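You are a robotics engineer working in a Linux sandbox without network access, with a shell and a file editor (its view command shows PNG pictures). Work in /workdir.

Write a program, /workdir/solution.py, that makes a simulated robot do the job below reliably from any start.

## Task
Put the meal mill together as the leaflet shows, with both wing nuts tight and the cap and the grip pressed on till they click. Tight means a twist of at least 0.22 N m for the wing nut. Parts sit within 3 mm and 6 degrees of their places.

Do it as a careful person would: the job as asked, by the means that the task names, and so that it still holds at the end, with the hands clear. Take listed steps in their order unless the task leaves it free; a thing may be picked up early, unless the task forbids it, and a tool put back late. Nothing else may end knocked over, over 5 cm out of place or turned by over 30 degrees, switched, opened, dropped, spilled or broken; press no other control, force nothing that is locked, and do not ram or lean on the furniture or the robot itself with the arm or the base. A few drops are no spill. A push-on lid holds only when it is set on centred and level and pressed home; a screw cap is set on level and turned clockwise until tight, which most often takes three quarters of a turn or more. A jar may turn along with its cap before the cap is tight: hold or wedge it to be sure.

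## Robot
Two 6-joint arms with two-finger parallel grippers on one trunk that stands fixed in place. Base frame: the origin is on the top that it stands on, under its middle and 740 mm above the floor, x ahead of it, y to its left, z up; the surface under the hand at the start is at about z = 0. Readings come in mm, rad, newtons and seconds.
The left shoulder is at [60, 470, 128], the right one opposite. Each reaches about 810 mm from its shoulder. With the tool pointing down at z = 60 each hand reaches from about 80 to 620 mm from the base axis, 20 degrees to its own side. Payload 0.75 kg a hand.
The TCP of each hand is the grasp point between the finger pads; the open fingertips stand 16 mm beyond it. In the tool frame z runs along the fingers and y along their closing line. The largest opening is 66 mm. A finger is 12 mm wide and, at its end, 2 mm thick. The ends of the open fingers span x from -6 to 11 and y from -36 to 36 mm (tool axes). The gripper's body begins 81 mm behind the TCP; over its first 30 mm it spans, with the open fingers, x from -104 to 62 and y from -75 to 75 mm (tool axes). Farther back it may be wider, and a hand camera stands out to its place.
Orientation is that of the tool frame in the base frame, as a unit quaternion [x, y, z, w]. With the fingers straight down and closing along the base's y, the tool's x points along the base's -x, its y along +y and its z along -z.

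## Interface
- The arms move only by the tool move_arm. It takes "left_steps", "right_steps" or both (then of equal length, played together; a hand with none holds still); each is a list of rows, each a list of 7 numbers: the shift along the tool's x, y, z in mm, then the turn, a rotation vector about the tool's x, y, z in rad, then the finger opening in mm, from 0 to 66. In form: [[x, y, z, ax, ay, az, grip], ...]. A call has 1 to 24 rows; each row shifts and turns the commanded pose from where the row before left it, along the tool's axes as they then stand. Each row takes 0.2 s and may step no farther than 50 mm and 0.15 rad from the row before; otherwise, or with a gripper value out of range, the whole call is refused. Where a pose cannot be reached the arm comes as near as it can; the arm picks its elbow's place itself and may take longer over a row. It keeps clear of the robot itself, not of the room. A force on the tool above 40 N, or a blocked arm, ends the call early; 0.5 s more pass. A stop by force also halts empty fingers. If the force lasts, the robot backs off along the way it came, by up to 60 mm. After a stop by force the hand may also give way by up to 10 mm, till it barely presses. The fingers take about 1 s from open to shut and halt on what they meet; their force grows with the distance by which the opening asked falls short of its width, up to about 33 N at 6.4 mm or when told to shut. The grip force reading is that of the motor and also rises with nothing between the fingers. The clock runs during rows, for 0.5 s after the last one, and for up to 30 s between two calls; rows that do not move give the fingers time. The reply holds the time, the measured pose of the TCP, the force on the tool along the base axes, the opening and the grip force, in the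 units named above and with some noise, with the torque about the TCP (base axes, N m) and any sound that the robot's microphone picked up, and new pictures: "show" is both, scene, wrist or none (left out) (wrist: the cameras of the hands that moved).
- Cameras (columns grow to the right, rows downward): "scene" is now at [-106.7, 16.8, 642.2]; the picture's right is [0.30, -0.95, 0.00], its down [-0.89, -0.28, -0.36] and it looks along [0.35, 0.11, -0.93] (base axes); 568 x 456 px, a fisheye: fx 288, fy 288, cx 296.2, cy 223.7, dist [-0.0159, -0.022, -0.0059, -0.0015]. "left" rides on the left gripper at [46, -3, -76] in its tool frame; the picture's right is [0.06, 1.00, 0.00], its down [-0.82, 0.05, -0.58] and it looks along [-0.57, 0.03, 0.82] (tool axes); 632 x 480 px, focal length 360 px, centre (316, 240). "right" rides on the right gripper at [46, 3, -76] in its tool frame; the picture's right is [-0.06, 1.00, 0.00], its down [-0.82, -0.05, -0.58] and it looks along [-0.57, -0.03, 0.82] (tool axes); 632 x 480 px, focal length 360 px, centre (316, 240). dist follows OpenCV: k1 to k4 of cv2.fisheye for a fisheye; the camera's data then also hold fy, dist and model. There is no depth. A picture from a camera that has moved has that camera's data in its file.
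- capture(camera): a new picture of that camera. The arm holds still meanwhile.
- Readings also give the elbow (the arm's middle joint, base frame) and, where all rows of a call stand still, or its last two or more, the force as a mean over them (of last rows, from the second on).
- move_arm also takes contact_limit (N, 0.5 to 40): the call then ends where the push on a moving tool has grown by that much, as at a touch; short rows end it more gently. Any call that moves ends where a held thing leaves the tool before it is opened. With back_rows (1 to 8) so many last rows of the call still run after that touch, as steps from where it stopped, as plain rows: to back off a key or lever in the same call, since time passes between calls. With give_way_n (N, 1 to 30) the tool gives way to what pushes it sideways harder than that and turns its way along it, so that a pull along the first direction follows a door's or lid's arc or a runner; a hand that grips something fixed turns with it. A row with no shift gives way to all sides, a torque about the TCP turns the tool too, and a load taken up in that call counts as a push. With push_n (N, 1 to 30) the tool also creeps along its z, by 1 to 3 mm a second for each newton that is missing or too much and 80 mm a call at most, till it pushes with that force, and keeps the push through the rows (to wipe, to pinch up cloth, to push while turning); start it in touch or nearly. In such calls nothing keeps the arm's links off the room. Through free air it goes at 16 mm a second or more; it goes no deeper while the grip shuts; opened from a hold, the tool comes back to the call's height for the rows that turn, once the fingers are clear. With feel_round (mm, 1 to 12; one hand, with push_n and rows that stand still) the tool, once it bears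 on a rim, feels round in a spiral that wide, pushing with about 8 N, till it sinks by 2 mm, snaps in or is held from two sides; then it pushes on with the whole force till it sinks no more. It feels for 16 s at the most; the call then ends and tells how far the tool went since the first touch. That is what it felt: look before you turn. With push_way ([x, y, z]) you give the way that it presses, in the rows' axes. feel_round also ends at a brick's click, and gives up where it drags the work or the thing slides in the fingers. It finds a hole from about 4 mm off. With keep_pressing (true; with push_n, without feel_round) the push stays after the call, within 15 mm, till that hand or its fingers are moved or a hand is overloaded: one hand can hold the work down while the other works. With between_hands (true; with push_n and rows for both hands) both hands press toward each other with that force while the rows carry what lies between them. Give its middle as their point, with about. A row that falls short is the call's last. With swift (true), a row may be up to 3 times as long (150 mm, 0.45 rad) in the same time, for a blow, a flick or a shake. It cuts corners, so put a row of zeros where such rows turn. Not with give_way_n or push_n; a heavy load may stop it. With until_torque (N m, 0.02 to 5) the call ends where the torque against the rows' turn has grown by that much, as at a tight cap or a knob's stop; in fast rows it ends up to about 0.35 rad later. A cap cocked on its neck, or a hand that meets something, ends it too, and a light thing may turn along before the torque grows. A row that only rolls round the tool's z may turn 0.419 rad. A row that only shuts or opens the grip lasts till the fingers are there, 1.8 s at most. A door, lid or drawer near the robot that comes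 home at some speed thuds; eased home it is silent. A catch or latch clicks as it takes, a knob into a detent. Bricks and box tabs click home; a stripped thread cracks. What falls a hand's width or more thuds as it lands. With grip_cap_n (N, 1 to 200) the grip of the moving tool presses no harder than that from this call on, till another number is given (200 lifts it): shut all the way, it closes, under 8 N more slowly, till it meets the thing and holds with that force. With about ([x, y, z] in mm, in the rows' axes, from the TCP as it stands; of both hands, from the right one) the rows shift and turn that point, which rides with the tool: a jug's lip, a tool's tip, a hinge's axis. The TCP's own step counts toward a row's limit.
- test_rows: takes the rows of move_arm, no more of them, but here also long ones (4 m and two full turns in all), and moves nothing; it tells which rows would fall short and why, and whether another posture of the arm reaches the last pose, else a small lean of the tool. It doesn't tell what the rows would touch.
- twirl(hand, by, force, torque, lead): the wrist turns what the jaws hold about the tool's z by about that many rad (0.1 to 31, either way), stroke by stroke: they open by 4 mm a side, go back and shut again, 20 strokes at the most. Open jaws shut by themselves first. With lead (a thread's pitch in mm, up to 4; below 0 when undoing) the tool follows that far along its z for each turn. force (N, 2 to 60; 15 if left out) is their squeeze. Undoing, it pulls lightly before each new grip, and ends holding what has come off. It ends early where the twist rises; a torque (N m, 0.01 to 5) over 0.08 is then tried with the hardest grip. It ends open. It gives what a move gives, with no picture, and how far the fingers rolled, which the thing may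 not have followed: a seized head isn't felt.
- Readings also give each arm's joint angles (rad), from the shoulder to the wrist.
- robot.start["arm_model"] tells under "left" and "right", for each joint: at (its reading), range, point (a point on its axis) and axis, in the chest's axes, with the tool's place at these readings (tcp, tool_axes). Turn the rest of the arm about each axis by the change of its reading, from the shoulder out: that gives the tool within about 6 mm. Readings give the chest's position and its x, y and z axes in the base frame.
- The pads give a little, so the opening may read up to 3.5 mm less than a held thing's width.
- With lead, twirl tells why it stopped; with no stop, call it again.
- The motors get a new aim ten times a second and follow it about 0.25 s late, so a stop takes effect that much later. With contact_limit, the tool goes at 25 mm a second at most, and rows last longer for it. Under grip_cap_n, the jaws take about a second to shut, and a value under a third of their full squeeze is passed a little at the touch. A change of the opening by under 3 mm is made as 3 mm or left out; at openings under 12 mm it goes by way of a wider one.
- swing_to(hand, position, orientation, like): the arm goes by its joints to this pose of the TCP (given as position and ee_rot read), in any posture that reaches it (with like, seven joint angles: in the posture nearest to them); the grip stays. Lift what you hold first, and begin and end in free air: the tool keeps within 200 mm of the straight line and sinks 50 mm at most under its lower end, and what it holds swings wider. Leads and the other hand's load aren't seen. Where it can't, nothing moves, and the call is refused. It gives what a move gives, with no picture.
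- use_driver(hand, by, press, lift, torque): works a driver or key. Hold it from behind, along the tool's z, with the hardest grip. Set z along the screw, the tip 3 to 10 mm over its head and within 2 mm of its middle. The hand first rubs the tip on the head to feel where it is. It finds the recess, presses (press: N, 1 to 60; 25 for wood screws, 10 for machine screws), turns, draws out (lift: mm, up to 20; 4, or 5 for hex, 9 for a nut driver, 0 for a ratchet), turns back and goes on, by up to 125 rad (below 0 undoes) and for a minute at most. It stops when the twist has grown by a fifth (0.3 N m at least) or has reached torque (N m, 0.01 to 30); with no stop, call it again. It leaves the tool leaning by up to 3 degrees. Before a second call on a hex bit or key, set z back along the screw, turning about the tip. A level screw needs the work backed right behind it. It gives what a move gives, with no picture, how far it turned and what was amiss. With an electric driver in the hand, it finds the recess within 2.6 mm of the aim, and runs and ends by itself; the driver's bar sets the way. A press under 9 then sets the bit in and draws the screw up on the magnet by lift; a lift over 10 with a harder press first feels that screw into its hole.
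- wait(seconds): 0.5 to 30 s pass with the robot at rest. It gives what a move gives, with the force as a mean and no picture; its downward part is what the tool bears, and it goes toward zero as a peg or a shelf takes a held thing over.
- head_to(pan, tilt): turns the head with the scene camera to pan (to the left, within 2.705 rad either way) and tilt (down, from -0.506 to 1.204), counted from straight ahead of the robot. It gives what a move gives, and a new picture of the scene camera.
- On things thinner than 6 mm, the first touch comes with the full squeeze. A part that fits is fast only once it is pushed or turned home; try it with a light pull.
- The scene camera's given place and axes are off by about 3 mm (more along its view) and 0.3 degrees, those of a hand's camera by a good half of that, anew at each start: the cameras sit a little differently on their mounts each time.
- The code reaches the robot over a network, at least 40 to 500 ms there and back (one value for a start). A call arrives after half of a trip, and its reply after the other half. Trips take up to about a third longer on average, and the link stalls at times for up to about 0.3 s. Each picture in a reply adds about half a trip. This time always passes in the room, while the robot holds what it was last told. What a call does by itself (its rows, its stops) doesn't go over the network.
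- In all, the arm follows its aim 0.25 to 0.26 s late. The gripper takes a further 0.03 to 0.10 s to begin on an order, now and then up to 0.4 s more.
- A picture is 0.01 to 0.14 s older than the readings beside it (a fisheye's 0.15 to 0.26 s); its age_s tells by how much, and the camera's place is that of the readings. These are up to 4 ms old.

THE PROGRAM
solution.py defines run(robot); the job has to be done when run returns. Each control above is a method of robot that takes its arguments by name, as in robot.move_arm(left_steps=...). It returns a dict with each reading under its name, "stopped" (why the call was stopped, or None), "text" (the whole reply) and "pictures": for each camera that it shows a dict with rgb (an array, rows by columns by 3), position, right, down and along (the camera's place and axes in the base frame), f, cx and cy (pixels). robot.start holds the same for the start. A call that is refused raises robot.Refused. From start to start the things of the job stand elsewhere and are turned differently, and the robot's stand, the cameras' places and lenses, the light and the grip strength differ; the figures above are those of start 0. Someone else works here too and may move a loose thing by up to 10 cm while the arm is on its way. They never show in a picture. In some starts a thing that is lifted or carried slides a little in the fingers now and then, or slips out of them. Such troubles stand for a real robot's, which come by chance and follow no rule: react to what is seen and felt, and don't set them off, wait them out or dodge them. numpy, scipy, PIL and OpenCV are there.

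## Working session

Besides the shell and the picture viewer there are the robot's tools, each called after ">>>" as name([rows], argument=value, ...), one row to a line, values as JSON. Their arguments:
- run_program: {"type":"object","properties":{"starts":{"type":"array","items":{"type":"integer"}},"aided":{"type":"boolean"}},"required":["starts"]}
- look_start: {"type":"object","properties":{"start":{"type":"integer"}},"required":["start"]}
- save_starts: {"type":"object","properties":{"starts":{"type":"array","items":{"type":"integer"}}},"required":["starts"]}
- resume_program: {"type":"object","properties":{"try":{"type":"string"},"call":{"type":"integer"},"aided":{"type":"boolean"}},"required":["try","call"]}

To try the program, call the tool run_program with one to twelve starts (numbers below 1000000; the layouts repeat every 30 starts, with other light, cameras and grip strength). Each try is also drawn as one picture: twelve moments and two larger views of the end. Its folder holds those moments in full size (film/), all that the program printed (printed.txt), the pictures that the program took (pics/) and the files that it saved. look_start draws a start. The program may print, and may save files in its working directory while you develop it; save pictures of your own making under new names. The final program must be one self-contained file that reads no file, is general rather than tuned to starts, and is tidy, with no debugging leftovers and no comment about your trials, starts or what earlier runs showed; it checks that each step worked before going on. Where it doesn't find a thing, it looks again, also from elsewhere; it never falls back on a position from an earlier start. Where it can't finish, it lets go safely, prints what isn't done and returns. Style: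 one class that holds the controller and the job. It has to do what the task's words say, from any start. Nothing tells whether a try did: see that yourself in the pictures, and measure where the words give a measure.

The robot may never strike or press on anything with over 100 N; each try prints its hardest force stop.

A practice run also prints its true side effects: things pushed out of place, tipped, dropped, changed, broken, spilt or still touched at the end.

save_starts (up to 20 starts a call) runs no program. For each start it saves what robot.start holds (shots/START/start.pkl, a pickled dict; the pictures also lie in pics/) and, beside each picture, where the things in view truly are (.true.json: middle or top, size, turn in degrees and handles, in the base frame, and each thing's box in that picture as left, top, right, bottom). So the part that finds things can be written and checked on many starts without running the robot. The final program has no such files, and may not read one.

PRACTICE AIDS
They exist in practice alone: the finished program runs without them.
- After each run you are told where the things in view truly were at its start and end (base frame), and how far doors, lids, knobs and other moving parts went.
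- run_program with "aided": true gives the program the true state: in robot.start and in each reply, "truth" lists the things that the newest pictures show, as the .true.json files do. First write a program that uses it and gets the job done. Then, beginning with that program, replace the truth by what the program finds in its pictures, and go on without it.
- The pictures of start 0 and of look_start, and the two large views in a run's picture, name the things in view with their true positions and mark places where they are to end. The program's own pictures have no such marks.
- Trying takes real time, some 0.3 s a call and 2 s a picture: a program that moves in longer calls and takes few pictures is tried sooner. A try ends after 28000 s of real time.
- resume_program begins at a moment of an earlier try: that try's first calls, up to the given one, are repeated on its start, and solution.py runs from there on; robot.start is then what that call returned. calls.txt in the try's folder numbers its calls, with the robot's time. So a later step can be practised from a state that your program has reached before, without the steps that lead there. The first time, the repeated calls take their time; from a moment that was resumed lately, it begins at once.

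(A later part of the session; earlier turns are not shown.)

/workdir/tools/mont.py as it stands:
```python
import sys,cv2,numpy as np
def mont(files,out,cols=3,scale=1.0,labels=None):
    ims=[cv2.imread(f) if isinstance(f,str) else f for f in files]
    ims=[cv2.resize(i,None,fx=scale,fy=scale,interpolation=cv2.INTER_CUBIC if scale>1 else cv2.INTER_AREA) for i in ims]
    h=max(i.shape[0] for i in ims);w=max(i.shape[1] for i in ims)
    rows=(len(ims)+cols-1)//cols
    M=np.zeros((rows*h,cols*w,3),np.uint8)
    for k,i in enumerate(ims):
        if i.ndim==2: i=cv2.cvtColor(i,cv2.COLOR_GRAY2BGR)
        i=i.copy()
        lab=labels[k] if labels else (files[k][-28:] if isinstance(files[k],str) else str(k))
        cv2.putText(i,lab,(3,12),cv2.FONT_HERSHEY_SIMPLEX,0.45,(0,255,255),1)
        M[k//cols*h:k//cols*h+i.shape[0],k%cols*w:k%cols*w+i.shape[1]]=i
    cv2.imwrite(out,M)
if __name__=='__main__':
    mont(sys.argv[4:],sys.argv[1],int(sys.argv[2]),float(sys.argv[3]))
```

```bash
cd /workdir && cat src/f_plan.py src/g_work.py
```

```text
    # ---------------------------------------------------------------------- planning

    def named(self, name):
        return next(thing for thing in self.things if thing.name == name)

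    def seat_of(self, step):
        return self.named(step.base).pose @ step.seat

    def way_of(self, step):
        return self.mill.pose[:3, :3] @ step.way

    def pan_corridor(self):
        """Points on the table in front of the mill, where the pan has to pass."""
        return placed(self.mill.pose, list(product(range(-190, -60, 10), range(-40, 41, 10), [10])))

    def free_spots(self, thing):
        """Some spots of the table, well apart, where a part could be set down."""
        spots = placed(self.mill.pose, WORK_AREA)
        spots = spots[(spots[:, 0] > 80) & (spots[:, 0] < 560) & (abs(WORK_AREA[:, 1]) < 440)]
        points = self.fixtures([thing])
        if not self.named('pan').seated:
            points = np.r_[points, self.pan_corridor()]
        room = cKDTree(points[points[:, 2] < 260, :2][::3]).query(spots[:, :2])[0] - thing.kind.radius
        merit = np.where(room > 16, room.clip(0, 90) - 0.12 * abs(spots[:, 1]), -np.inf)
        chosen = []
        while len(chosen) < 10 and merit.max() > -np.inf:
            chosen.append(spots[merit.argmax()])
            merit[norm(spots - chosen[-1], axis=1) < 110] = -np.inf
        return chosen

    def first_costs(self, hand, tools, grips, rise):
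        """The least that grips at these tool poses can cost: by reach, lean and the table alone."""
        costs = np.full(tools.shape[:-2], np.inf)
        lowest = (tools[..., 2, :3] @ HAND_CORNERS.T.astype(tools.dtype)).min(-1) + tools[..., 2, 3]
        widths = np.array([grip.width for grip in grips])[:, None]
        slant = abs(tools[..., 2, 1])
        fine = (lowest - slant * (widths / 2 + 7) > 1.2) & (slant < 0.5) & (tools[..., 2, 2] < 0.2)
        room = np.minimum(joint_room(self.joints_for(hand, tools[fine])),
                          joint_room(self.joints_for(hand, shift(*rise) @ tools[fine])))
        costs[fine] = np.where(room > 0.02, 0.03 / (room.clip(0, 1) + 0.05), np.inf)
        return costs + 2 * slant * (widths > 5) + np.array([grip.cost for grip in grips])[:, None] / 2

    def least_gap(self, hand, poses, points, opening):
        """The least clearance at some tool poses; the test ends at the first one that fails."""
        least = 12.0
        for joints in self.joints_for(hand, np.array(poses)):
            if joint_room(joints) < -0.05 or least < 1.2:
                return 0.0
            least = min(least, self.clearance(hand, joints, points, opening, enough=least))
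        return least

    def table_cost(self, hand, kind, pose, grip, points):
        """What the lack of room adds to the cost of a grip on a part that rests at this pose."""
        tool, opening = pose @ grip.pose, min(FULL_OPENING, grip.width + 14)
        poses = [tool @ shift(z=-back) for back in (0, 20, APPROACH)]
        least = self.least_gap(hand, poses, np.r_[points, placed(pose, kind.cloud).astype(np.float32)], opening)
        least = min(least, self.least_gap(hand, [shift(z=35) @ tool], points, grip.width))
        return 2.5 / least if least > 1.2 else np.inf

    def seat_cost(self, hand, step, seat, grip, points):
        """The same for a part on its way to the seat; also how far before it to let go."""
        way, kind, best = self.way_of(step), KINDS[step.name], (np.inf, 0.0)
        for drop in np.linspace(0, step.drop, int(step.drop / 4) + 2):
            pose = shift(*(-drop * way)) @ seat
            tool = pose @ grip.pose
            least = self.least_gap(hand, [tool, tool @ shift(z=-20), tool @ shift(z=-40)], points,
                                   min(FULL_OPENING, grip.width + 9))
            if least > 1.2:
                best = min(best, (2.5 / least + drop / 15, drop))
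            if least > 5:
                break
        if best[0] < np.inf:
            poses = [shift(*(-ahead * way)) @ seat @ grip.pose
                     for ahead in np.linspace(step.entry, best[1], int(step.entry / 25) + 2)[:-1]]
            least = self.least_gap(hand, poses, points, grip.width)
            best = (best[0] + 2.5 / least if least > 1.2 else np.inf, best[1])
        return best

    def plan(self, thing, step=None, without=()):
        """The first of the cheapest moves that bring a part to its seat, or just to a free spot.

        On its way the part may be set down on the table, to turn it or to change hands.
        """
        kind, grips, hands = thing.kind, thing.kind.grips, list(SIDE)
        points = self.fixtures([thing, *without])
        poses = np.array([grip.pose for grip in grips])[:, None]
        turns = rz(np.arange(kind.order) * 2 * pi / kind.order)
        places = [thing.pose]
        if thing.name != 'shaft':
            places += [pose for x, y, _ in self.free_spots(thing) for pose in resting_poses(kind, x, y, step=30)
                       if pose[2, 2] > -0.9]
        # costs[place, hand, grip, turn] start as lower bounds, and are made true where they matter.
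        costs = np.array([[self.first_costs(hand, place @ turns @ poses, grips, (0, 0, 35)) for hand in hands]
                          for place in places])
        tables = Record(costs=costs, least=costs.min(-1), known=np.zeros(costs.shape, bool))
        if step:
            seats = self.seat_of(step) @ rz(np.arange(step.order) * 2 * pi / step.order)
            costs = np.array([self.first_costs(hand, seats @ poses, grips, -step.entry * self.way_of(step))
                              for hand in hands]) + self.seat_bias(step, seats, poses)
            goals = Record(costs=costs, least=costs.min(-1), known=np.zeros(costs.shape, bool))
            drops = np.zeros(costs.shape)
        for _ in range(4000):
            # values[n][hand, grip] is the cost still to come for a held part, with n more stops allowed.
            values = [goals.least if step else tables.least[1:].min(0, initial=np.inf)]
            stops = []
            for _ in range(3 if step else 0):
                onward = (tables.least[1:] + values[-1]).min((1, 2), initial=np.inf)
                stops.append(tables.least[1:] + onward[:, None, None] + 2.5)
                values.append(np.minimum(values[0], stops[-1].min(0, initial=np.inf)))
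            place, chain = 0, []
            for level in range(len(values) - 1, -1, -1):
                total = tables.least[place] + values[level]
                h, g = np.unravel_index(total.argmin(), total.shape)
                if np.isinf(total[h, g]):
                    return None
                chain.append((place, h, g, tables.costs[place, h, g].argmin()))
                if step and values[level][h, g] == values[0][h, g]:
                    chain.append((h, g, goals.costs[h, g].argmin()))
                    break
                place = 1 + (stops[level - 1] if step else tables.least[1:])[:, h, g].argmin()
                chain.append((place, h, g, tables.costs[place, h, g].argmin()))
            unknown = [at for at in chain if not (tables if len(at) == 4 else goals).known[at]]
            for at in unknown:
                (h, g, k), book = at[-3:], tables if len(at) == 4 else goals
                if book is tables:
                    extra = self.table_cost(hands[h], kind, places[at[0]] @ turns[k], grips[g], points)
                else:
                    extra, drops[at] = self.seat_cost(hands[h], step, seats[k], grips[g], points)
                book.costs[at] += extra - (0.4 if book is tables else 0.8)
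                book.known[at], book.least[at[:-1]] = True, book.costs[at[:-1]].min()
            if not unknown:
                (_, h, g, k), end = chain[:2]
                final = len(end) == 3
                return Record(hand=hands[h], grip=grips[g], turn=turns[k], final=final, moves=len(chain) // 2,
                              goal=inv(self.seat_of(step)) @ seats[end[-1]] if final
                              else places[end[0]] @ turns[end[-1]], drop=drops[end] if final else 0.0)
        return None

    def seat_bias(self, step, seats, poses):
        """What a stage adds to the cost of each grip and turn at its seat."""
        lean = np.degrees(np.arccos(-poses[..., 2, 2]))
        if step.name == 'wing nut':
            return np.where(lean < 15, lean / 6, np.inf)
        if step.name == 'shaft':
            return 0.0
        return 0.0

    # ---------------------------------------------------------------------- handling

    def track(self, hand, view):
        """Finds, in the hand's own picture, how its load lies in the fingers."""
        arm, tool = self.arms[hand], self.pose_at(hand)
        load, pivot = arm.load, tool @ shift(3, 0, 9)
        sigma = (3, 0.5, 3, 0.02, 0.08, 0.03)
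        results, first = [], load.pose
        for nod in (0, -0.15, 0.15, -0.35, 0.35):
            load.pose = pivot @ ry(nod) @ inv(pivot) @ first
            offset, _ = best_shift(view, load.kind.mesh, load.pose, 30, load.kind.paint, view.colours[load.kind.colour])
            for share in (0, 1) if nod == 0 and norm(offset) > 5 else (nod != 0,):
                slide = tool[:3, :3] @ (share * np.array([-offset[1] * 0.82, 0, -offset[1] * 0.58]) / 3.6)
                load.pose = shift(*slide) @ pivot @ ry(nod) @ inv(pivot) @ first
                refine([view], [load], [loose(load, sigma, pivot)], (10, 7, 5, 3, 2))
                results.append((load.fit - 0.1 * abs(nod) - 0.03 * share, load.fit, load.pose))
            if max(result[1] for result in results) > 0.55:
                break
        _, load.fit, load.pose = max(results, key=lambda result: result[0])
        arm.held = inv(tool) @ load.pose
        return load.fit

    def sight(self, hands, focus, thing=None, sigma=None):
        """Fits the cameras, the shaft and one more thing to pictures of the mill near a point.

        The thing is the first hand's load, or a part that is given with its freedom.
        """
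        views = [self.look(hand) for hand in hands]
        arm, shaft = self.arms[hands[0]], self.named('shaft')
        if arm.load is not None:
            self.track(hands[0], views[0])
        thing = thing or arm.load
        built = [t for t in self.things if t.seated and t is not thing]
        freedoms = [loose(view, (2.5, 2.5, 2.5, 0.01, 0.01, 0.01), shift(*focus)) for view in views]
        if shaft.seated and shaft is not thing:
            freedoms.append(loose(shaft, (0.1, 0.1, 0.1, 0.006, 0.006, 0.05), shaft.pose @ shift(z=20)))
        refine(views, built, freedoms, (8, 5, 3), [thing])
        self.trim(views)
        if thing is arm.load:
            thing.pose = self.pose_at(hands[0]) @ arm.held
            freedoms.append(loose(thing, (1, 0.5, 1, 0.02, 0.02, 0.02), self.pose_at(hands[0])))
        else:
            freedoms.append(loose(thing, sigma, thing.pose))
        refine(views, [*built, thing], freedoms, (5, 3, 2, 2), focus=focus)
        self.trim(views)
        if thing is arm.load:
            arm.held = inv(self.pose_at(hands[0])) @ thing.pose
        return views

    def trim(self, views):
        """Corrects the hands' poses by what their pictures have shown."""
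        for view in views:
            arm = self.arms[view.camera]
            arm.trim = arm.trim @ inv(self.pose_at(view.camera)) @ view.pose @ inv(arm.lens)

    def watch(self, hand, target, later):
        """Brings the other hand's camera to a side view of the work, clear of this hand's later poses."""
        own = unit(target - (self.pose_at(hand) @ self.arms[hand].lens)[:3, 3])
        keep_off = [self.arm_cloud(hand, q) for q in self.joints_for(hand, np.array(later)) if joint_room(q) > -0.5]
        return self.face(OTHER[hand], target, 22, (180, 220, 270, 330), (8, 18, 30, 42),
                         lambda rays: 2 * (unit(rays) @ own) ** 2 + norm(rays, axis=1) / 150 + abs(unit(rays)[:, 2]),
                         keep_off, 90)

    def pick(self, thing, move):
        """Takes a part up. Returns whether the hand holds it."""
        hand, grip = move.hand, move.grip
        arm, kind = self.arms[hand], thing.kind
        thing.pose = thing.pose @ move.turn
        self.park(OTHER[hand])
        arm.order = min(FULL_OPENING, grip.width + 14)
        if not self.travel(hand, self.joints_for(hand, thing.pose @ grip.pose @ shift(z=-APPROACH))):
            return False
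        self.straight(hand, thing.pose @ grip.pose @ shift(z=-32))
        view, before = self.look(hand), thing.pose
        locate([view], thing, [before], 4, (1.5, 1.5, 0.7, 0.002, 0.002, 0.03), level=False)
        self.report('pre-grasp', thing, before)
        if thing.score < 0.25:
            thing.pose = before
            self.straight(hand, self.pose_at(hand) @ shift(z=32 - APPROACH))
            return False
        goal = thing.pose @ grip.pose
        self.straight(hand, goal @ shift(z=-12), 7)
        self.straight(hand, goal, 4)
        if self.error_from(hand, goal, goal[:3, 2]) > 1.5:
            self.settle(hand, goal, goal[:3, 2], tolerance=1.2, tries=2)
        self.report('grasp', Record(pose=self.pose_at(hand)), goal)
        self.open_to(hand, 0)
        tool = self.pose_at(hand)
        if abs(arm.opening + 1.5 - grip.width) > 5:
            self.open_to(hand, grip.width + 14)
            self.straight(hand, tool @ shift(z=-APPROACH))
            return False
        arm.held = inv(tool) @ thing.pose
        arm.held[1, 3] = inv(grip.pose)[1, 3]
        arm.load = thing
        self.straight(hand, shift(z=35) @ tool, 6)
        before = thing.pose
        self.track(hand, self.look(hand))
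        self.report('in hand', thing, before)
        return True

    def release(self, hand, width):
        """Lets the load go and backs away from it."""
        arm = self.arms[hand]
        arm.load = None
        self.open_to(hand, width + 9)
        self.straight(hand, self.pose_at(hand) @ shift(z=-40))

    def set_down(self, move):
        hand, arm = move.hand, self.arms[move.hand]
        thing, goal = arm.load, move.goal @ inv(arm.held)
        if not self.travel(hand, self.joints_for(hand, shift(z=35) @ goal)):
            return False
        self.track(hand, self.look(hand))
        goal = move.goal @ inv(arm.held)
        self.straight(hand, shift(z=10) @ goal, 7)
        self.straight(hand, shift(z=-0.5) @ goal, 3, touching=True)
        self.report('set down', thing, move.goal)
        self.release(hand, move.grip.width)
        thing.pose = move.goal
        return True

    def advance(self, hand, goal, way, pace, **options):
        """Moves the load along its way to a pose. Returns by how much it falls short."""
        arm = self.arms[hand]
        self.straight(hand, goal @ inv(arm.held), pace, touching=True, **options)
        return (goal - arm.load.pose)[:3, 3] @ way

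    def insert(self, step, move):
        """Brings the load to its seat and lets go of it there."""
        hand, arm, way = move.hand, self.arms[move.hand], self.way_of(step)
        thing = arm.load

        def before_seat(distance):
            return shift(*(-distance * way)) @ self.seat_of(step) @ move.goal

        def tool_for(distance):
            return before_seat(distance) @ inv(arm.held)

        if not self.travel(hand, self.joints_for(hand, shift(z=30 * way[0]) @ tool_for(step.entry))):
            return False
        self.straight(hand, tool_for(step.entry))
        hands = [hand]
        target = placed(before_seat(step.gates[0]), step.nose)
        if self.watch(hand, target, [tool_for(d) for d in (step.gates[0], 0)] + [tool_for(0) @ shift(z=-40)]):
            hands.append(OTHER[hand])
        if step.entry > step.gates[0] + 40:
            self.sight(hands[:1], middle_of(thing))
        for number, gate in enumerate(step.gates):
            self.straight(hand, tool_for(gate + 6), touching=number > 0)
            for attempt in range(4):
                if number == 0 or attempt:
                    self.sight(hands, placed(before_seat(gate), step.nose))
                    self.report('sighted', thing, before_seat(gate + 6))
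                    miss = self.settle(hand, tool_for(gate + 3), way, 4.0)
                    self.report('settled %.2f' % miss, thing, before_seat(gate + 3))
                short = self.advance(hand, before_seat(max(gate - 7, move.drop)), way, 2.5)
                self.report('gate %d short %.1f' % (gate, short), thing, before_seat(max(gate - 7, move.drop)))
                if short < 3:
                    break
                if attempt:
                    self.feel(hand, way)
                    self.report('felt', thing, before_seat(gate))
                    if (thing.pose - before_seat(gate))[:3, 3] @ way > 4:
                        break
                self.straight(hand, shift(*(-6 * way)) @ self.pose_at(hand), 3, touching=True)
            else:
                return False
        self.advance(hand, before_seat(move.drop + 4), way, 6)
        short = self.advance(hand, before_seat(move.drop or -2.5), way, 2.5)
        self.report('seat short %.1f' % short, thing, before_seat(0))
        self.release(hand, move.grip.width)
        thing.pose, thing.seated = before_seat(0), True
        self.sight(hands, middle_of(thing), thing, (1, 1, 3, 0.02, 0.02, 0.1))
        self.report('seated', thing, before_seat(0))
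        return True

    def feel(self, hand, way, radius=3.0, force=9.0):
        """Lets the tool feel round for the fit while it pushes along way."""
        arm = self.arms[hand]
        self.send(hand, [arm.aim] * 2, push_n=force, feel_round=radius, push_way=list(arm.aim[:3, :3].T @ way))

    def report(self, *_):
        pass

    def fit_part(self, step):
        """Does one stage of the leaflet."""
        side = np.sign(step.seat[1, 3])
        thing = max((t for t in self.things if t.name == step.name and not t.seated),
                    key=lambda t: side * t.pose[1, 3])
        for _ in range(6):
            if not self.inspect(thing):
                return False
            move = self.plan(thing, step)
            if move is None:
                return False
            if not self.pick(thing, move):
                continue
            if move.final:
                return self.insert(step, move)
            if not self.set_down(move):
                return False
        return False
```

```bash
cd /workdir && cat tools/dev.py tools/devjob.py tools/show.py tools/plan_test.py tools/cal3.py; ls runs runs/013*; ls shots/0 shots/0/pics
```

```text
"""dev helpers: load the pieces in src/ as one namespace, draw overlays, fit dimensions"""
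import sys,glob,pickle,os,time,json,linecache
sys.path[:0]=['/workdir','/workdir/tools']
SOURCE=''.join(open(_f).read() for _f in sorted(glob.glob('/workdir/src/[a-z]_*.py')))
linecache.cache['full.py']=(len(SOURCE),None,SOURCE.splitlines(True),'full.py')
exec(compile(SOURCE,'full.py','exec'))
from mont import mont
np.set_printoptions(precision=2,suppress=True,linewidth=200)
def cam_pose(p):
    T=shift(*p['position']);T[:3,:3]=Rotation.from_matrix(np.array([p['right'],p['down'],p['along']]).T).as_matrix();return T
def read_pose(r,h):
    T=shift(*r[h+'_position']);T[:3,:3]=Rotation.from_quat(r[h+'_ee_rot']).as_matrix();return T
def raw_view(p,pose=None,screens=()):
    image=cv2.GaussianBlur(p['rgb'].astype(np.float32),(0,0),0.7)
    return Record(image=image,rgb=p['rgb'],focal=p['f'],centre=np.array([p['cx'],p['cy']])-0.5,dist=p.get('dist'),pose=cam_pose(p) if pose is None else pose,screens=list(screens),edges=edge_map(image),clear=np.ones(image.shape[:2],np.float32))
def draw(v,things,s=2,crop=None,gam=0.75,at=None,screens=(),dots=True):
    src=getattr(v,'rgb',None);src=v.image if src is None else src
    im=cv2.resize((255*(src[:,:,::-1]/255)**gam).astype(np.uint8),None,fx=s,fy=s,interpolation=cv2.INTER_CUBIC);allu=[]
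    F=[(t,facing(t.kind.mesh,inv(v.pose)@t.pose)) for t in (*things,*screens)]
    for k,t in enumerate(things):
        u=outline(v,t.kind.mesh,t.pose,[*v.screens,*(f for a,f in F if a is not t)],spacing=7/s).pixels;allu.append(u)
        if dots:
            for x,y in (u+0.5)*s-0.5: cv2.circle(im,(int(x*16),int(y*16)),9,[(0,255,0),(255,0,255),(255,255,0)][k%3],-1,cv2.LINE_AA,4)
    if crop:
        cw,ch=(crop,crop) if np.isscalar(crop) else crop
        u=pixels_of(v,np.array([at])) if at is not None else allu[0] if allu and len(allu[0]) else np.array([[316,240]])
        c=((u.min(0)+u.max(0))/2*s).astype(int);x0=int(np.clip(c[0]-cw//2,0,max(0,im.shape[1]-cw)));y0=int(np.clip(c[1]-ch//2,0,max(0,im.shape[0]-ch)));im=im[y0:y0+ch,x0:x0+cw]
    return np.ascontiguousarray(im if v.dist is not None else im[::-1,::-1])
def dimfit(make,d,views,poses,fixed=(),reaches=(4,3,2,2,1.5),prior=2.0,sig=(3,3,3,.02,.02,.02),verbose=True,poses0=None):
    "each view has its own world pose of the thing, with a prior sig in the thing's axes"
    d=dict(d);d0=dict(d);names=[k for k in d if k not in fixed];nd=len(names);P0=list(poses0 or poses);poses=list(poses);W=np.array(sig,float)**-2
    for reach in reaches:
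        m=make(Record(**d));dV=[(make(Record(**{**d,k:d[k]+0.01})).corners-m.corners)/0.01 for k in names];obs=[]
        for v,T in zip(views,poses):
            o=outline(v,m,T,v.screens,2);obs.append((o,*find_edges(v,o,reach)) if len(o.points) else None)
        x=np.zeros(nd)
        for it in range(4):
            N=nd+6*len(views);H=np.zeros((N,N));g=np.zeros(N)
            H[:nd,:nd]+=np.eye(nd)/prior**2;g[:nd]+=(x+[d[k]-d0[k] for k in names])/prior**2;rs=[]
            for i,(v,ob) in enumerate(zip(views,obs)):
                T=poses[i];k=np.arange(nd+6*i,nd+6*i+6);H[k,k]+=W;g[k]+=W*step_of(inv(P0[i])@T)
                if ob is None: continue
                o,goal,w=ob;E=m.edges[o.edge];dp=[a[E[:,0]]*(1-o.share[:,None])+a[E[:,1]]*o.share[:,None] for a in dV]
                p=o.points+sum(a*b for a,b in zip(dp,x))
                f=lambda T,p:((pixels_of(v,placed(T,p))-goal)*o.normals).sum(1)
                r=f(T,p)
                J=np.stack([(f(T,p+0.01*a)-r)/0.01 for a in dp]+[(f(T@nudge(e),p)-r)/e.sum() for e in np.diag([.01]*3+[1e-4]*3)],1)
                c=max(0.5,reach*0.25);ww=w/(1+(r/c)**2)**2/c**2/4
                ix=np.r_[:nd,k];H[np.ix_(ix,ix)]+=J.T@(J*ww[:,None]);g[ix]+=J.T@(ww*r);rs.append((w*(abs(r)<0.9)).mean())
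            s=-np.linalg.solve(H,g);x+=s[:nd]
            poses=[T@nudge(s[nd+6*i:nd+6*i+6]) for i,T in enumerate(poses)]
        for k,a in zip(names,x): d[k]+=a
    sd=np.sqrt(np.diag(inv(H)))[:nd]
    if verbose: print(' '.join('%s=%.2f(%.2f)'%(k,d[k],s) for k,s in zip(names,sd)));print('fit',np.round(rs,2))
    return d,poses
from dev import *
import io
NAME={'meal pan':'pan','mill shaft':'shaft','feed worm':'worm','crank grip':'grip','shaft cap':'cap'}
def truth_things(start):
    seen={}
    for c in ('scene','left','right'):
        for t in json.load(open(f'/workdir/shots/{start%30}/pics/000_{c}.true.json'))['things']: seen[(t['name'],tuple(t['centre']))]=t
    return list(seen.values())
def truth_pose(t):
    n=NAME.get(t['name'],t['name']);K=KINDS[n];c=np.array(t['centre'])
    yaw=radians(t['yaw'])+(pi/2 if n in('bridge','hopper') else 0)
    if t['tilt']<20: R=rz(yaw)
    elif t['tilt']>160: R=rz(yaw)@ry(pi)
    else: R=rz(yaw)@rx(radians(90 if n!='grip' else 87))@rz(-pi/2)
    return n,shift(*c)@R@shift(*-K.middle)
KINDS.setdefault('leaflet',Record(cloud=cloud_of(solid(box(150,330,130,600,0,250)),12)))
KINDS.setdefault('tin',Record(cloud=cloud_of(solid(lathe((80,0),(80,260),(0,260))),12)))
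def new(n,T): return Record(name=n,kind=KINDS[n],pose=T,seated=False)
def keep_outs(M): return [new('leaflet',M),new('tin',M@shift(268,-490))]
def from_truth(L):
    out=[]
    for t in L:
        if t['name'] in('peg board','shaft block','bridge rest'): continue
        n,T=truth_pose(t);out.append(new(n,T))
        if n=='shaft': out.append(new('block',T@shift(30,0,-6)@rz(pi/2)))
        if n=='bridge': out.append(new('rest',T@shift(0,0,-12)))
    return out
def start_no(): return int(os.getcwd().split('start')[-1].split('_')[0])
class Saver(pickle.Pickler):
    def persistent_id(self,o):
        if isinstance(o,Record):
            for n,k in KINDS.items():
                if k is o: return n
class Loader(pickle.Unpickler):
    def persistent_load(self,n): return KINDS[n]
def save(o,f):
    with open(f,'wb') as h: Saver(h).dump(o)
def load(f): return Loader(open(f,'rb')).load()
class Spy:
    "counts and logs the calls"
    def __init__(self,robot,job): self.r=robot;self.start=robot.start;self.Refused=robot.Refused;self.job=job;self.n=0;self.log=[];self.spent=0
    def __getattr__(self,name):
        f=getattr(self.r,name)
        def call(**k):
            t=time.time();r=f(**k);self.spent+=time.time()-t;self.n+=1;self.last=r
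            if name!='capture':
                self.log.append(dict(n=self.n,name=name,args=k,reply={a:b for a,b in r.items() if a not in('pictures','truth')},aim={h:a.aim for h,a in self.job.arms.items()},lag={h:a.lag for h,a in self.job.arms.items()},way={h:a.way for h,a in self.job.arms.items()}))
                extra=[l for l in r['text'].split('\n') if any(w in l.lower() for w in('click','thud','sound','felt','feel','crack','as far as','twist','slid'))]
                if r['stopped'] or extra: self.job.say('   [%d %s] %s %s'%(self.n,name,r['stopped'],' | '.join(extra)[:400]))
            return r
        return call
class Logged:
    "keeps every view, with the things as they were believed, for later study"
    tag=''
    def setup(self):
        self.robot=Spy(self.robot,self);self.views=[];self.t0=time.time();self.out=open('log.txt','w')
    def say(self,*a): print(*a,file=self.out,flush=True)
    def look(self,camera):
        v=super().look(camera);r=self.robot.last
        v.rgb=r['pictures'][camera]['rgb'];v.tag=self.tag;v.truth=r.get('truth');v.n=self.robot.n;v.pose0=v.pose;v.table=self.table_colour[camera]
        v.before=[(t.name,t.pose,t.seated) for t in self.things];self.pending=getattr(self,'pending',[])+[v]
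        return v
    def flush(self,keep=False):
        os.makedirs('v',exist_ok=True)
        for v in getattr(self,'pending',[]):
            d={k:x for k,x in vars(v).items() if k not in('image','edges','clear','colours','rgb')};d['after']=[(t.name,t.pose,t.seated) for t in self.things]
            d['png']=cv2.imencode('.png',v.rgb)[1];pickle.dump(d,open('v/%04d.pkl'%v.n,'wb'))
        self.pending=[]
    def report(self,what,thing,ref):
        e=step_of(inv(ref)@thing.pose);e[:3]=ref[:3,:3]@e[:3];e[3:]=np.degrees(ref[:3,:3]@e[3:])
        V=[v.n for v in getattr(self,'pending',[])];self.flush()
        self.say('  %4d %-22s d=%s r=%s fit %.2f sc %.2f open %s %s'%(self.robot.n,what,e[:3].round(1),e[3:].round(1),getattr(thing,'fit',0),getattr(thing,'score',0),[round(a.opening,1) for a in self.arms.values()],V or ''))
    def inspect(self,thing):
        b=thing.pose;r=super().inspect(thing);self.report('inspect '+thing.name,thing,b);return r
    def plan(self,thing,step=None,**k):
        t=time.time();m=super().plan(thing,step,**k)
        self.say('  plan',thing.name,'NONE' if m is None else '%s pitch %d final %s moves %d drop %.0f to %s'%(m.hand,round(np.degrees(np.arctan2(-m.grip.pose[2,0],-m.grip.pose[2,2]))),m.final,m.moves,m.drop,m.goal[:3,3].round()),'%.1fs'%(time.time()-t));return m
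    def travel(self,hand,goal,*a,**k):
        r=super().travel(hand,goal,*a,**k)
        if not r: self.say('  travel failed',hand,np.round(goal,2))
        return r
    def checkpoint(self,name):
        self.flush();d={k:v for k,v in vars(self).items() if k not in('robot','views','out','pending','reply','t0')}
        save(dict(state=d,n=self.robot.n),f'ck_{name}.pkl');pickle.dump(self.robot.log,open('calls.pkl','wb'))
        self.say('CHECKPOINT',name,'call',self.robot.n,'real %.0f (robot %.0f) clock %.0f'%(time.time()-self.t0,self.robot.spent,self.reply['clock']))
    def restore(self,f):
        D=load(f);vars(self).update(D['state']);self.robot.n=D['n'];self.reply=self.robot.start
def load_view(run,n):
    if not os.path.isdir(run): run=glob.glob(f'/workdir/runs/{run}*')[0]
    v=Record(**pickle.load(open(f'{run}/v/{n:04d}.pkl','rb')));v.rgb=cv2.imdecode(v.png,1)
    v.image=cv2.GaussianBlur(v.rgb.astype(np.float32),(0,0),0.7);v.clear=np.ones(v.image.shape[:2],np.float32)
    for s in v.screens: v.clear*=1-silhouette(v,s)
    v.edges=edge_map(v.image)*v.clear[...,None];v.colours=colour_maps(v.image,v.clear,v.table);return v
"show.py run scale crop name n n n ... : overlays of the believed poses"
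from devjob import *
run,s,crop,name=sys.argv[1],float(sys.argv[2]),int(sys.argv[3]),sys.argv[4];ims=[];lab=[]
for a in sys.argv[5:]:
    v=load_view(run,int(a.rstrip('bn')));L=v.before if a.endswith('b') else v.after
    if a.endswith('b'): v.pose=v.pose0
    T=[Record(name=n,kind=KINDS[n],pose=p) for n,p,_ in L if hasattr(KINDS[n],'mesh')]
    c=[t for t in T if t.name==name]
    c.sort(key=lambda t:norm(placed(inv(v.pose),middle_of(t))[:2]));T=c+[t for t in T if t.name!=name]
    at=placed(c[0].pose,(0,0,0) if name=='shaft' and a.endswith('x') else c[0].kind.middle) if c else None
    ims.append(draw(v,T,s,crop or None,at=at,dots=not a.endswith('n')));lab.append(f'{a} {v.camera} {v.tag}')
mont(ims,'/workdir/view/a.png',min(len(ims),max(1,1900//ims[0].shape[1])),1,lab)
from devjob import *
if __name__=='__main__':
  MM=pickle.load(open('mills.pkl','rb'))
  for s in map(int,sys.argv[1:]):
    r=pickle.load(open(f'shots/{s}/start.pkl','rb'));a=Assembler(Record(start=r))
    for arm in a.arms.values(): arm.joints=arm.rest
    a.mill=Record(name='mill',kind=KINDS['mill'],pose=MM[s],seated=True);a.things=[a.mill,*keep_outs(MM[s])]
    a.things+=from_truth(truth_things(s))
    out=[];t00=time.time()
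    for st in STAGES:
        l=[t for t in a.things if t.name==st.name and not t.seated]
        if not l: out.append(st.name+':absent');continue
        t=max(l,key=lambda t:t.pose[1,3]*np.sign(st.seat[1,3]));t0=time.time();txt=st.name+':'
        for k in range(5):
            m=a.plan(t,st)
            if m is None: txt+='NONE';t.pose=a.seat_of(st);break
            txt+='%s%d'%(m.hand[0],round(np.degrees(np.arctan2(-m.grip.pose[2,0],-m.grip.pose[2,2]))))+('d%d'%m.drop if m.drop else '')+('' if m.final else '>')
            t.pose=a.seat_of(st)@m.goal if m.final else m.goal
            if m.final: break
        if st.name=='shaft': t.pose=a.seat_of(st)@rz(-pi/2)
        t.seated=True;out.append(txt+('(%.0fs)'%(time.time()-t0) if time.time()-t0>3 else ''))
    print(s,MM[s][:2,3].round(),' '.join(out),'%.0fs'%(time.time()-t00),flush=True)
from devjob import *
def torques(hand,q):
    side=SIDE[hand];e,w,t=links(hand,q);S=SHOULDER[hand]
    A=[np.array([0,0,side]),e[:3,1],e[:3,1],w[:3,0]*side,(w@rx(side*q[3]))[:3,1],t[:3,2]*side];P=[S,S,e[:3,3],w[:3,3],w[:3,3],w[:3,3]]
    pts=[(0.8,S*.3+e[:3,3]*.7,2),(0.75,e[:3,3]*.45+w[:3,3]*.55,3),(0.8,placed(t,(-10,0,-110.)),6)]
    return np.array([sum(np.cross(p-P[j],[0,0,-9.81e-3*m])@A[j] for m,p,n in pts if j<n) for j in range(6)])
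def gather(run):
    run=glob.glob(f'/workdir/runs/{run}*')[0]
    if os.path.exists(run+'/obs.pkl'): return pickle.load(open(run+'/obs.pkl','rb'))
    S=load(run+'/ck_0.pkl')['state'];mill=S['mill'];O=[];calls=pickle.load(open(run+'/calls.pkl','rb'))
    for f in sorted(glob.glob(run+'/v/*.pkl'))[:32]:
        v=load_view(run,int(f[-8:-4]))
        if v.camera=='scene': continue
        refine([v],[mill],[loose(v,(30,30,30,.2,.2,.2),mill.pose@shift(z=70))],(8,5,3,2,2))
        c=[c for c in calls if c['n']<v.n][-1]
        if mill.fit>0.4 and mill.count>300: O.append(dict(h=v.camera,q=v.joints,seen=inv(v.pose)@mill.pose,tag=v.tag,n=v.n,count=mill.count,lens=S['arms'][v.camera].lens,way=c['way'][v.camera],M=mill.pose))
    pickle.dump(O,open(run+'/obs.pkl','wb'));return O
def fit(O,terms,train,W=dict(off=.06*.3,mount=.06,flex=.05,lash=.2,fric=.2,gain=.1,base=.2)):
    tau=[torques(o['h'],o['q']) for o in O];sc=np.array([1,1,1,1e-3,1e-3,1e-3]);mid=shift(z=70)
    def errs(x,idx):
        M=shift(x[0],x[1])@O[0]['M']@rz(x[2]/300);A={h:dict(zip(terms,v)) for h,v in zip(SIDE,x[3:].reshape(2,-1,6))};r=[]
        for i in idx:
            o=O[i];a=A[o['h']];g=lambda k:a.get(k,np.zeros(6))
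            q=o['q']+1e-3*(g('off')+g('flex')*tau[i]+g('gain')*o['q']+g('lash')*np.tanh(tau[i]/.05)+g('fric')*o['way'])
            S=shift(*SHOULDER[o['h']])
            r.append(inv(M@mid)@S@nudge(g('base')*sc)@inv(S)@forward(o['h'],q)@nudge(g('mount')*sc*[1,1,1,3,3,3])@o['lens']@o['seen']@mid)
        return step_of(np.array(r))*(1,1,1,200,200,200),A
    w=np.r_[.06,.06,.06,np.tile(np.repeat([W[t] for t in terms],6),2)]
    s=least_squares(lambda x:np.r_[errs(x,train)[0].ravel(),w*x],np.zeros(len(w)),loss='soft_l1')
    r,A=errs(s.x,range(len(O)));test=[i for i in range(len(O)) if i not in train]
    print(terms,s.x[:3],'train',np.sqrt((r[train]**2).mean(0)),'test',np.sqrt((r[test]**2).mean(0)) if test else '');return r,A
if __name__=='__main__':
  for run in sys.argv[1:]:
    O=gather(run);print(len(O));tr=[i for i,o in enumerate(O) if o['tag']=='cal']
    for terms in (['off','mount'],['off','mount','flex'],['off','mount','flex','lash'],['off','mount','flex','fric'],['off','mount','flex','base']):
        r,A=fit(O,terms,tr)
        if len(terms)<4: print(np.c_[[o['n'] for o in O],[o['count'] for o in O],r][len(tr):])
        r,A=fit(O,terms,list(range(len(O))))
        for h in SIDE: print('    ',h,' '.join('%s%s'%(t,np.round(A[h][t],1)) for t in terms))
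runs:
003_start2
004_start2
005_start2
006_start2
007_start2
008_start12
008_start2
008_start7
009_start2
010_start2
011_start20
011_start5
012_start20
012_start5
013_start0

runs/013_start0:
calls.pkl
calls.txt
ck_0.pkl
ck_end.pkl
film
film.png
log.txt
obs.pkl
pics
printed.txt
solution.py
v
shots/0:
pics
start.pkl

shots/0/pics:
000_left.json
000_left.png
000_left.true.json
000_right.json
000_right.png
000_right.true.json
000_scene.json
000_scene.png
000_scene.true.json
```

View /workdir/start0/pics/000_scene.png

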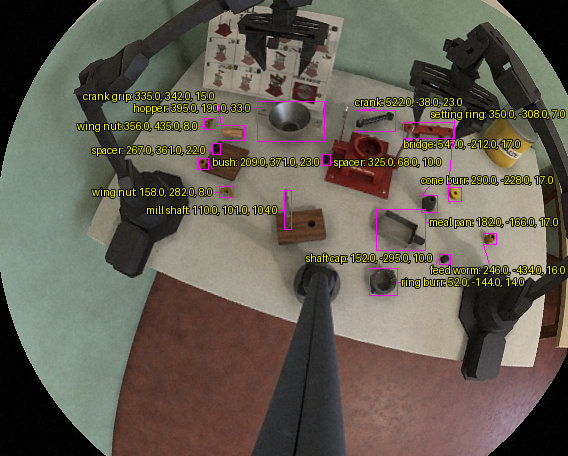

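```bash
cd /workdir && cat runs/013_start0/log.txt; tail -12 runs/013_start0/calls.txt | cut -c1-200; cat shots/0/pics/000_scene.true.json | head -c 2500; echo; cat /tmp/plan1.txt; ls view; cat tools/mont.py
```

```text
clock: 3.8
left_position: [309.4, 172.1, 305.1]
left_ee_rot: [0.003, 1.0, 0.01, -0.009]
left_wrist_force: [-0.7, 0.2, 3.5]
left_moment: [0.02, 0.02, -0.01]
left_opening: 66.0
left_finger_force: 0.2
left_joint angles: [0.873, 0.164, 0.0, 1.1, 0.002, 1.906, 0.869]
left_elbow: [129.1, 386.9, 414.0]
rig [-0.34 -0.64  2.69 -0.01  0.    0.  ]
clock: 4.9
left_position: [309.4, 172.1, 304.8]
left_ee_rot: [0.003, 1.0, 0.01, -0.01]
left_wrist_force: [0.8, 0.4, 2.1]
left_moment: [0.03, 0.04, 0.03]
left_opening: 66.0
left_finger_force: 0.1
left_joint angles: [0.873, 0.166, 0.0, 1.1, 0.002, 1.906, 0.869]
left_elbow: [129.1, 386.9, 414.0]
right_ [-0.74  0.95  2.57  0.    0.    0.  ]
misfit 18 [0.38 0.73 0.77 0.53 0.58 0.35]
views 28
CHECKPOINT 0 call 73 real 172 (robot 162) clock 206
STAGE 0 shaft
    75 inspect shaft          d=[ 0.  -3.2  0. ] r=[ 0.   0.  -2.2] fit 0.57 sc 0.26 open [66.0, 66.0] [75]
FAILED
CHECKPOINT end call 75 real 177 (robot 167) clock 212
64 173.6 s capture
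65 179.7 s move_arm
66 185.1 s move_arm
67 185.6 s capture
68 191.0 s move_arm
69 191.5 s capture
70 196.3 s move_arm
71 196.8 s capture
72 202.9 s move_arm
73 205.8 s move_arm
74 211.5 s move_arm
75 211.9 s capture
{"time_s": 0.0, "things": [{"name": "meal pan", "centre": [182.0, -166.0, 17.0], "size": [58.0, 120.0, 34.0], "yaw": -11.0, "tilt": 0, "foot_top_z": [0.0, 34.0], "box": [376, 209, 425, 250]}, {"name": "mill shaft", "centre": [110.0, 101.0, 104.0], "size": [16.0, 16.0, 196.0], "yaw": -65.0, "tilt": 0, "foot_top_z": [6.0, 202.0], "box": [284, 190, 291, 229]}, {"name": "cone burr", "centre": [290.0, -228.0, 17.0], "size": [41.0, 41.0, 34.0], "yaw": 63.0, "tilt": 0, "foot_top_z": [0.0, 34.0], "box": [421, 195, 437, 212]}, {"name": "ring burr", "centre": [52.0, -144.0, 14.0], "size": [58.0, 72.0, 28.0], "yaw": -121.0, "tilt": 0, "foot_top_z": [0.0, 28.0], "box": [369, 268, 397, 295]}, {"name": "feed worm", "centre": [246.0, -434.0, 16.0], "size": [23.0, 23.0, 32.0], "yaw": 166.0, "tilt": 0, "foot_top_z": [0.0, 32.0], "box": [483, 233, 496, 244]}, {"name": "hopper", "centre": [395.0, 190.0, 33.0], "size": [176.0, 116.0, 66.0], "yaw": -90.0, "tilt": 0, "foot_top_z": [0.0, 66.0], "box": [257, 101, 324, 141]}, {"name": "spacer", "centre": [325.0, 68.0, 10.0], "size": [18.0, 18.0, 20.0], "yaw": 69.0, "tilt": 0, "foot_top_z": [0.0, 20.0], "box": [322, 154, 330, 165]}, {"name": "spacer", "centre": [267.0, 361.0, 22.0], "size": [18.0, 18.0, 20.0], "yaw": 140.0, "tilt": 0, "foot_top_z": [12.0, 32.0], "box": [212, 143, 220, 154]}, {"name": "bridge", "centre": [547.0, -212.0, 17.0], "size": [180.0, 28.0, 10.0], "yaw": -71.0, "tilt": 0, "foot_top_z": [12.0, 22.0], "box": [403, 122, 454, 138]}, {"name": "bush", "centre": [209.0, 371.0, 23.0], "size": [24.0, 24.0, 22.0], "yaw":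 -16.0, "tilt": 0, "foot_top_z": [12.0, 34.0], "box": [198, 158, 208, 169]}, {"name": "setting ring", "centre": [350.0, -308.0, 7.0], "size": [32.0, 32.0, 14.0], "yaw": -178.0, "tilt": 0, "foot_top_z": [0.0, 14.0], "box": [448, 187, 461, 201]}, {"name": "crank", "centre": [522.0, -38.0, 23.0], "size": [133.0, 24.0, 45.0], "yaw": 129.0, "tilt": 0, "foot_top_z": [0.0, 45.0], "box": [355, 110, 395, 131]}, {"name": "wing nut", "centre": [158.0, 282.0, 8.0], "size": [38.0, 16.0, 21.0], "yaw": -94.0, "tilt": 90, "foot_top_z": [0.0, 16.0], "box": [219, 186, 233, 197]}, {"name": "wing nut", "centre": [356.0, 435.0, 8.0], "size": [38.0, 16.0, 21.0], "yaw": 10.0, "tilt": 90, "foot_top_z": [0.0, 16.0], "box": [204, 118, 213, 129]}, {"name": "crank grip", "centre": [335.0, 342.0, 15.0], "size": [31.0, 31.0, 60.0], "yaw": -82.0, "tilt": 87, "foot_top_z": [-2.0, 32.0], "box": [221, 125, 244, 140]}, {"name": "shaft c
1 [337.  69.] shaft:l0 pan:NONE cone burr:r-50d3(4s) worm:l40 ring burr:r54d6 hopper:l0 spacer:l0 spacer:absent bridge:r-40 bush:l-12d2 wing nut:NONE wing nut:l84>r47>r-12 setting ring:r-33 crank:l12 cap:l-12d2(3s) grip:l46 15s
2 [345. -30.] shaft:r24 pan:r-15 cone burr:r-50(4s) worm:r40 ring burr:r0>r54d6(13s) hopper:l0 spacer:l-12 spacer:r0 bridge:r-24 bush:r54 wing nut:NONE wing nut:NONE setting ring:r-12 crank:r-12 cap:r-12d2 grip:l62 26s
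3 [341. -28.] shaft:l24 pan:NONE cone burr:r-50d3 worm:r40 ring burr:r54d6 hopper:l0 spacer:l-12 spacer:l-43d2 bridge:r-24 bush:r-24d2 wing nut:NONE wing nut:l-84>l47>r0(3s) setting ring:r-12 crank:NONE cap:r-12d2 grip:l54 18s
4 [349. -26.] shaft:l24 pan:NONE cone burr:r-50(4s) worm:r46 ring burr:r0>r54d6(11s) hopper:l0 spacer:l47d2 spacer:r-33d2 bridge:r-24 bush:r-24d2 wing nut:l50>l12 wing nut:l47>r0 setting ring:r-24 crank:r-12 cap:r-24d2 grip:l-60 25s
5 [342. -26.] shaft:l24 pan:r-15 cone burr:r-50d3(4s) worm:r40 ring burr:r54d6 hopper:l0 spacer:l-12 spacer:l-43d2 bridge:r-24 bush:r-24d2 wing nut:l47>l12 wing nut:r84>r47>r0 setting ring:r-24 crank:r-33 cap:r-12d2(4s) grip:l54 18s
6 [290. -79.] shaft:r33 pan:NONE cone burr:r-50d3(4s) worm:r54 ring burr:r54d6 hopper:r0 spacer:l-12 spacer:r-43d2(3s) bridge:r0 bush:l-40d2 wing nut:l47>r-12 wing nut:l47>r0 setting ring:r0 crank:r0 cap:r0d2 grip:l-84 17s
7 [336. -28.] shaft:l24 pan:NONE cone burr:r-50d3 worm:r40 ring burr:r54d6 hopper:l0 spacer:l0 spacer:r-12d2 bridge:r24 bush:r140>r-40d2(5s) wing nut:l47>l-12 wing nut:r84>r47>r0(4s) setting ring:r-12 crank:r-12>r-12 cap:r-12d2(3s) grip:r-33 23s
8 [ 342. -138.] shaft:r0 pan:r-25 cone burr:r-50d3(5s) worm:r40 ring burr:r54d6 hopper:r0 spacer:l-33d2 spacer:l-24>r0 bridge:r0 bush:l54 wing nut:NONE wing nut:l-40>r0 setting ring:r0 crank:r0 cap:r0d2 grip:l-33>r12 15s
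9 [340. -27.] shaft:l24 pan:r-15 cone burr:l-50(4s) worm:r40 ring burr:r54d6 hopper:l0 spacer:l-12 spacer:l-43d2 bridge:r-24 bush:r-24d2(3s) wing nut:l-33>l12 wing nut:l-40>r0 setting ring:r-12 crank:r12 cap:r-12d2 grip:l84 17s
10 [342.  69.] shaft:l0 pan:l-25 cone burr:r-50d3 worm:r54 ring burr:r54d6 hopper:l0 spacer:l0 spacer:l-24d2 bridge:r-40 bush:l-12d2 wing nut:NONE wing nut:r47>r-12 setting ring:l-12 crank:r-33 cap:r-44d2 grip:NONE 11s
11 [336. -28.] shaft:l24 pan:NONE cone burr:r-50d3(4s) worm:r46 ring burr:r54d6 hopper:r35 spacer:l0 spacer:r-12d2 bridge:r-24 bush:l-33 wing nut:l47>l12 wing nut:NONE setting ring:r-12 crank:r12 cap:r-12d2 grip:l-72 15s
12 [347. -33.] shaft:l24 pan:r15>r-15 cone burr:r54d3(4s) worm:r40 ring burr:r54d6 hopper:l0 spacer:l-12 spacer:r-40d2(4s) bridge:r-24 bush:l-40d2 wing nut:l-40>l12 wing nut:r84>r47>r0(4s) setting ring:r-12 crank:r-12 cap:r-12d2 grip:l-84 21s
13 [345.  74.] shaft:l0 pan:NONE cone burr:l0>l-50d3(10s) worm:r54 ring burr:r0>l54d6(6s) hopper:l0 spacer:l0 spacer:l-24d2 bridge:r-40 bush:l24 wing nut:NONE wing nut:r47>r-12 setting ring:r-43 crank:r-33 cap:r-44d2 grip:l-72 23s
14 [339. -33.] shaft:l24 pan:l0>r-15 cone burr:r-50d3 worm:r40 ring burr:r54d6 hopper:l0 spacer:l-12 spacer:r-12d2 bridge:r-24 bush:l-40d2 wing nut:l50>l12 wing nut:l-84>l47>r0 setting ring:r-12 crank:r12>r-12 cap:r-12d2 grip:l-72 12s
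15 [344.  68.] shaft:l0 pan:NONE cone burr:r-50d3 worm:l40 ring burr:r54d6 hopper:l0 spacer:l0 spacer:l-24d2 bridge:r-40 bush:l-12d2 wing nut:l47>l0 wing nut:l84>r47>r-12 setting ring:r-40 crank:r-33 cap:absent grip:l-84 10s
16 [337. -26.] shaft:l24 pan:r-15 cone burr:r-50d3 worm:r40 ring burr:r54d6 hopper:l0 spacer:l0 spacer:l-43d2 bridge:r-24 bush:l-43d2 wing nut:l-40>l0 wing nut:l84>l47>r0 setting ring:r-12 crank:r-12 cap:r-12d2 grip:r-33 8s
17 [332. -30.] shaft:l24 pan:r-15d2 cone burr:r-50d3 worm:r40 ring burr:r0>r54d6(9s) hopper:r0 spacer:l0 spacer:l-43d2 bridge:r24 bush:l-33 wing nut:l-84>l47>l12 wing nut:NONE setting ring:r-12 crank:r-12 cap:r-12d2 grip:l54 18s
18 [342.  69.] shaft:l0 pan:r-25 cone burr:l-50 worm:l0>l40 ring burr:r0>l54d6(6s) hopper:l0 spacer:l-12d2 spacer:l-43d2 bridge:l-40 bush:l-12d2 wing nut:NONE wing nut:l54>r-12 setting ring:l-33 crank:r-33 cap:l-12d2 grip:l-40 17s
19 [ 332. -131.] shaft:r0 pan:r-15 cone burr:r-50d3 worm:r40 ring burr:r54d6 hopper:r0 spacer:l-24d2 spacer:absent bridge:r0 bush:r-24d2 wing nut:l47>r0 wing nut:l-40>r12 setting ring:r0 crank:r0 cap:r0d2 grip:NONE 11s
20 [340.  24.] shaft:l12 pan:NONE cone burr:r-50d3 worm:r46 ring burr:r54d6 hopper:l0 spacer:l-24d2 spacer:l-43d2 bridge:r-33 bush:l-24d2 wing nut:l54>l0 wing nut:l-40>r12 setting ring:r-24 crank:r-24 cap:r-24d2 grip:l72 11s
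21 [ 346. -134.] shaft:r0 pan:NONE cone burr:r-50d3 worm:r40 ring burr:r54d6 hopper:r0 spacer:l-33d2 spacer:l0>r0 bridge:r0 bush:r0d2 wing nut:l47>r0 wing nut:NONE setting ring:r-12 crank:r0 cap:r0d2 grip:l72>r-33 9s
22 [344. 173.] shaft:l0 pan:r-15>l-25 cone burr:l-50(3s) worm:l46 ring burr:l54d6 hopper:l0 spacer:l-24d2 spacer:l0 bridge:NONE bush:l0d2 wing nut:l47>l0 wing nut:NONE setting ring:l0 crank:l0 cap:absent grip:l46 9s
23 [334. -25.] shaft:l24 pan:NONE cone burr:l-50(4s) worm:r40 ring burr:r54d6 hopper:r20 spacer:l0 spacer:l40d2(7s) bridge:r-24 bush:l-33 wing nut:l50>l0 wing nut:NONE setting ring:r-12 crank:r-12 cap:r-12d2 grip:l-72 18s
24 [340. -23.] shaft:l24 pan:r-15 cone burr:r54d3(4s) worm:r40 ring burr:r50d6 hopper:l0 spacer:l0 spacer:l50d2 bridge:r-24 bush:r-24d2 wing nut:l47>l0 wing nut:l47>r0 setting ring:r-24 crank:r0>r-12 cap:r-12d2 grip:NONE 13s
25 [291.  23.] shaft:l12 pan:NONE cone burr:r54d3(3s) worm:r46 ring burr:r54d6 hopper:l0 spacer:l0 spacer:l-33d2 bridge:r-24 bush:l-12d2 wing nut:l50>l0 wing nut:r47>r0 setting ring:r-24 crank:r-12 cap:l-12d2 grip:l-40 11s
26 [343.  25.] shaft:l12 pan:r-15 cone burr:r54d3 worm:r46 ring burr:r54d6 hopper:l0 spacer:l0 spacer:r12 bridge:r-33 bush:l-24d2 wing nut:l47>l0 wing nut:l47>r12 setting ring:r-24 crank:r-24 cap:r-24d2 grip:NONE 10s
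27 [334.  19.] shaft:l-12 pan:r-15d2 cone burr:r-50d3 worm:r46 ring burr:r54d6 hopper:l0 spacer:l-84 spacer:r12 bridge:r-24 bush:l-24d2 wing nut:l47>l0 wing nut:NONE setting ring:r-24 crank:l12>r-24 cap:r-24d2 grip:l-60 11s
28 [349. -32.] shaft:l24 pan:r35 cone burr:r-50d3 worm:r40 ring burr:r54d6 hopper:l0 spacer:l-12 spacer:r-24d2 bridge:r24 bush:r-24d2 wing nut:l47>l12 wing nut:NONE setting ring:r-12 crank:r-12 cap:r-12d2 grip:NONE 11s
29 [294. -80.] shaft:r24 pan:NONE cone burr:r-50d3(4s) worm:r40 ring burr:r54d6 hopper:r0 spacer:l-12 spacer:r-33d2 bridge:r0 bush:l-40d2 wing nut:NONE wing nut:NONE setting ring:r0 crank:r0 cap:r0d2 grip:l84 11s
a.png
b.png
c.png
import sys,cv2,numpy as np
def mont(files,out,cols=3,scale=1.0,labels=None):
    ims=[cv2.imread(f) if isinstance(f,str) else f for f in files]
    ims=[cv2.resize(i,None,fx=scale,fy=scale,interpolation=cv2.INTER_CUBIC if scale>1 else cv2.INTER_AREA) for i in ims]
    h=max(i.shape[0] for i in ims);w=max(i.shape[1] for i in ims)
    rows=(len(ims)+cols-1)//cols
    M=np.zeros((rows*h,cols*w,3),np.uint8)
    for k,i in enumerate(ims):
        if i.ndim==2: i=cv2.cvtColor(i,cv2.COLOR_GRAY2BGR)
        i=i.copy()
        lab=labels[k] if labels else (files[k][-28:] if isinstance(files[k],str) else str(k))
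        cv2.putText(i,lab,(3,12),cv2.FONT_HERSHEY_SIMPLEX,0.45,(0,255,255),1)
        M[k//cols*h:k//cols*h+i.shape[0],k%cols*w:k%cols*w+i.shape[1]]=i
    cv2.imwrite(out,M)
if __name__=='__main__':
    mont(sys.argv[4:],sys.argv[1],int(sys.argv[2]),float(sys.argv[3]))
```

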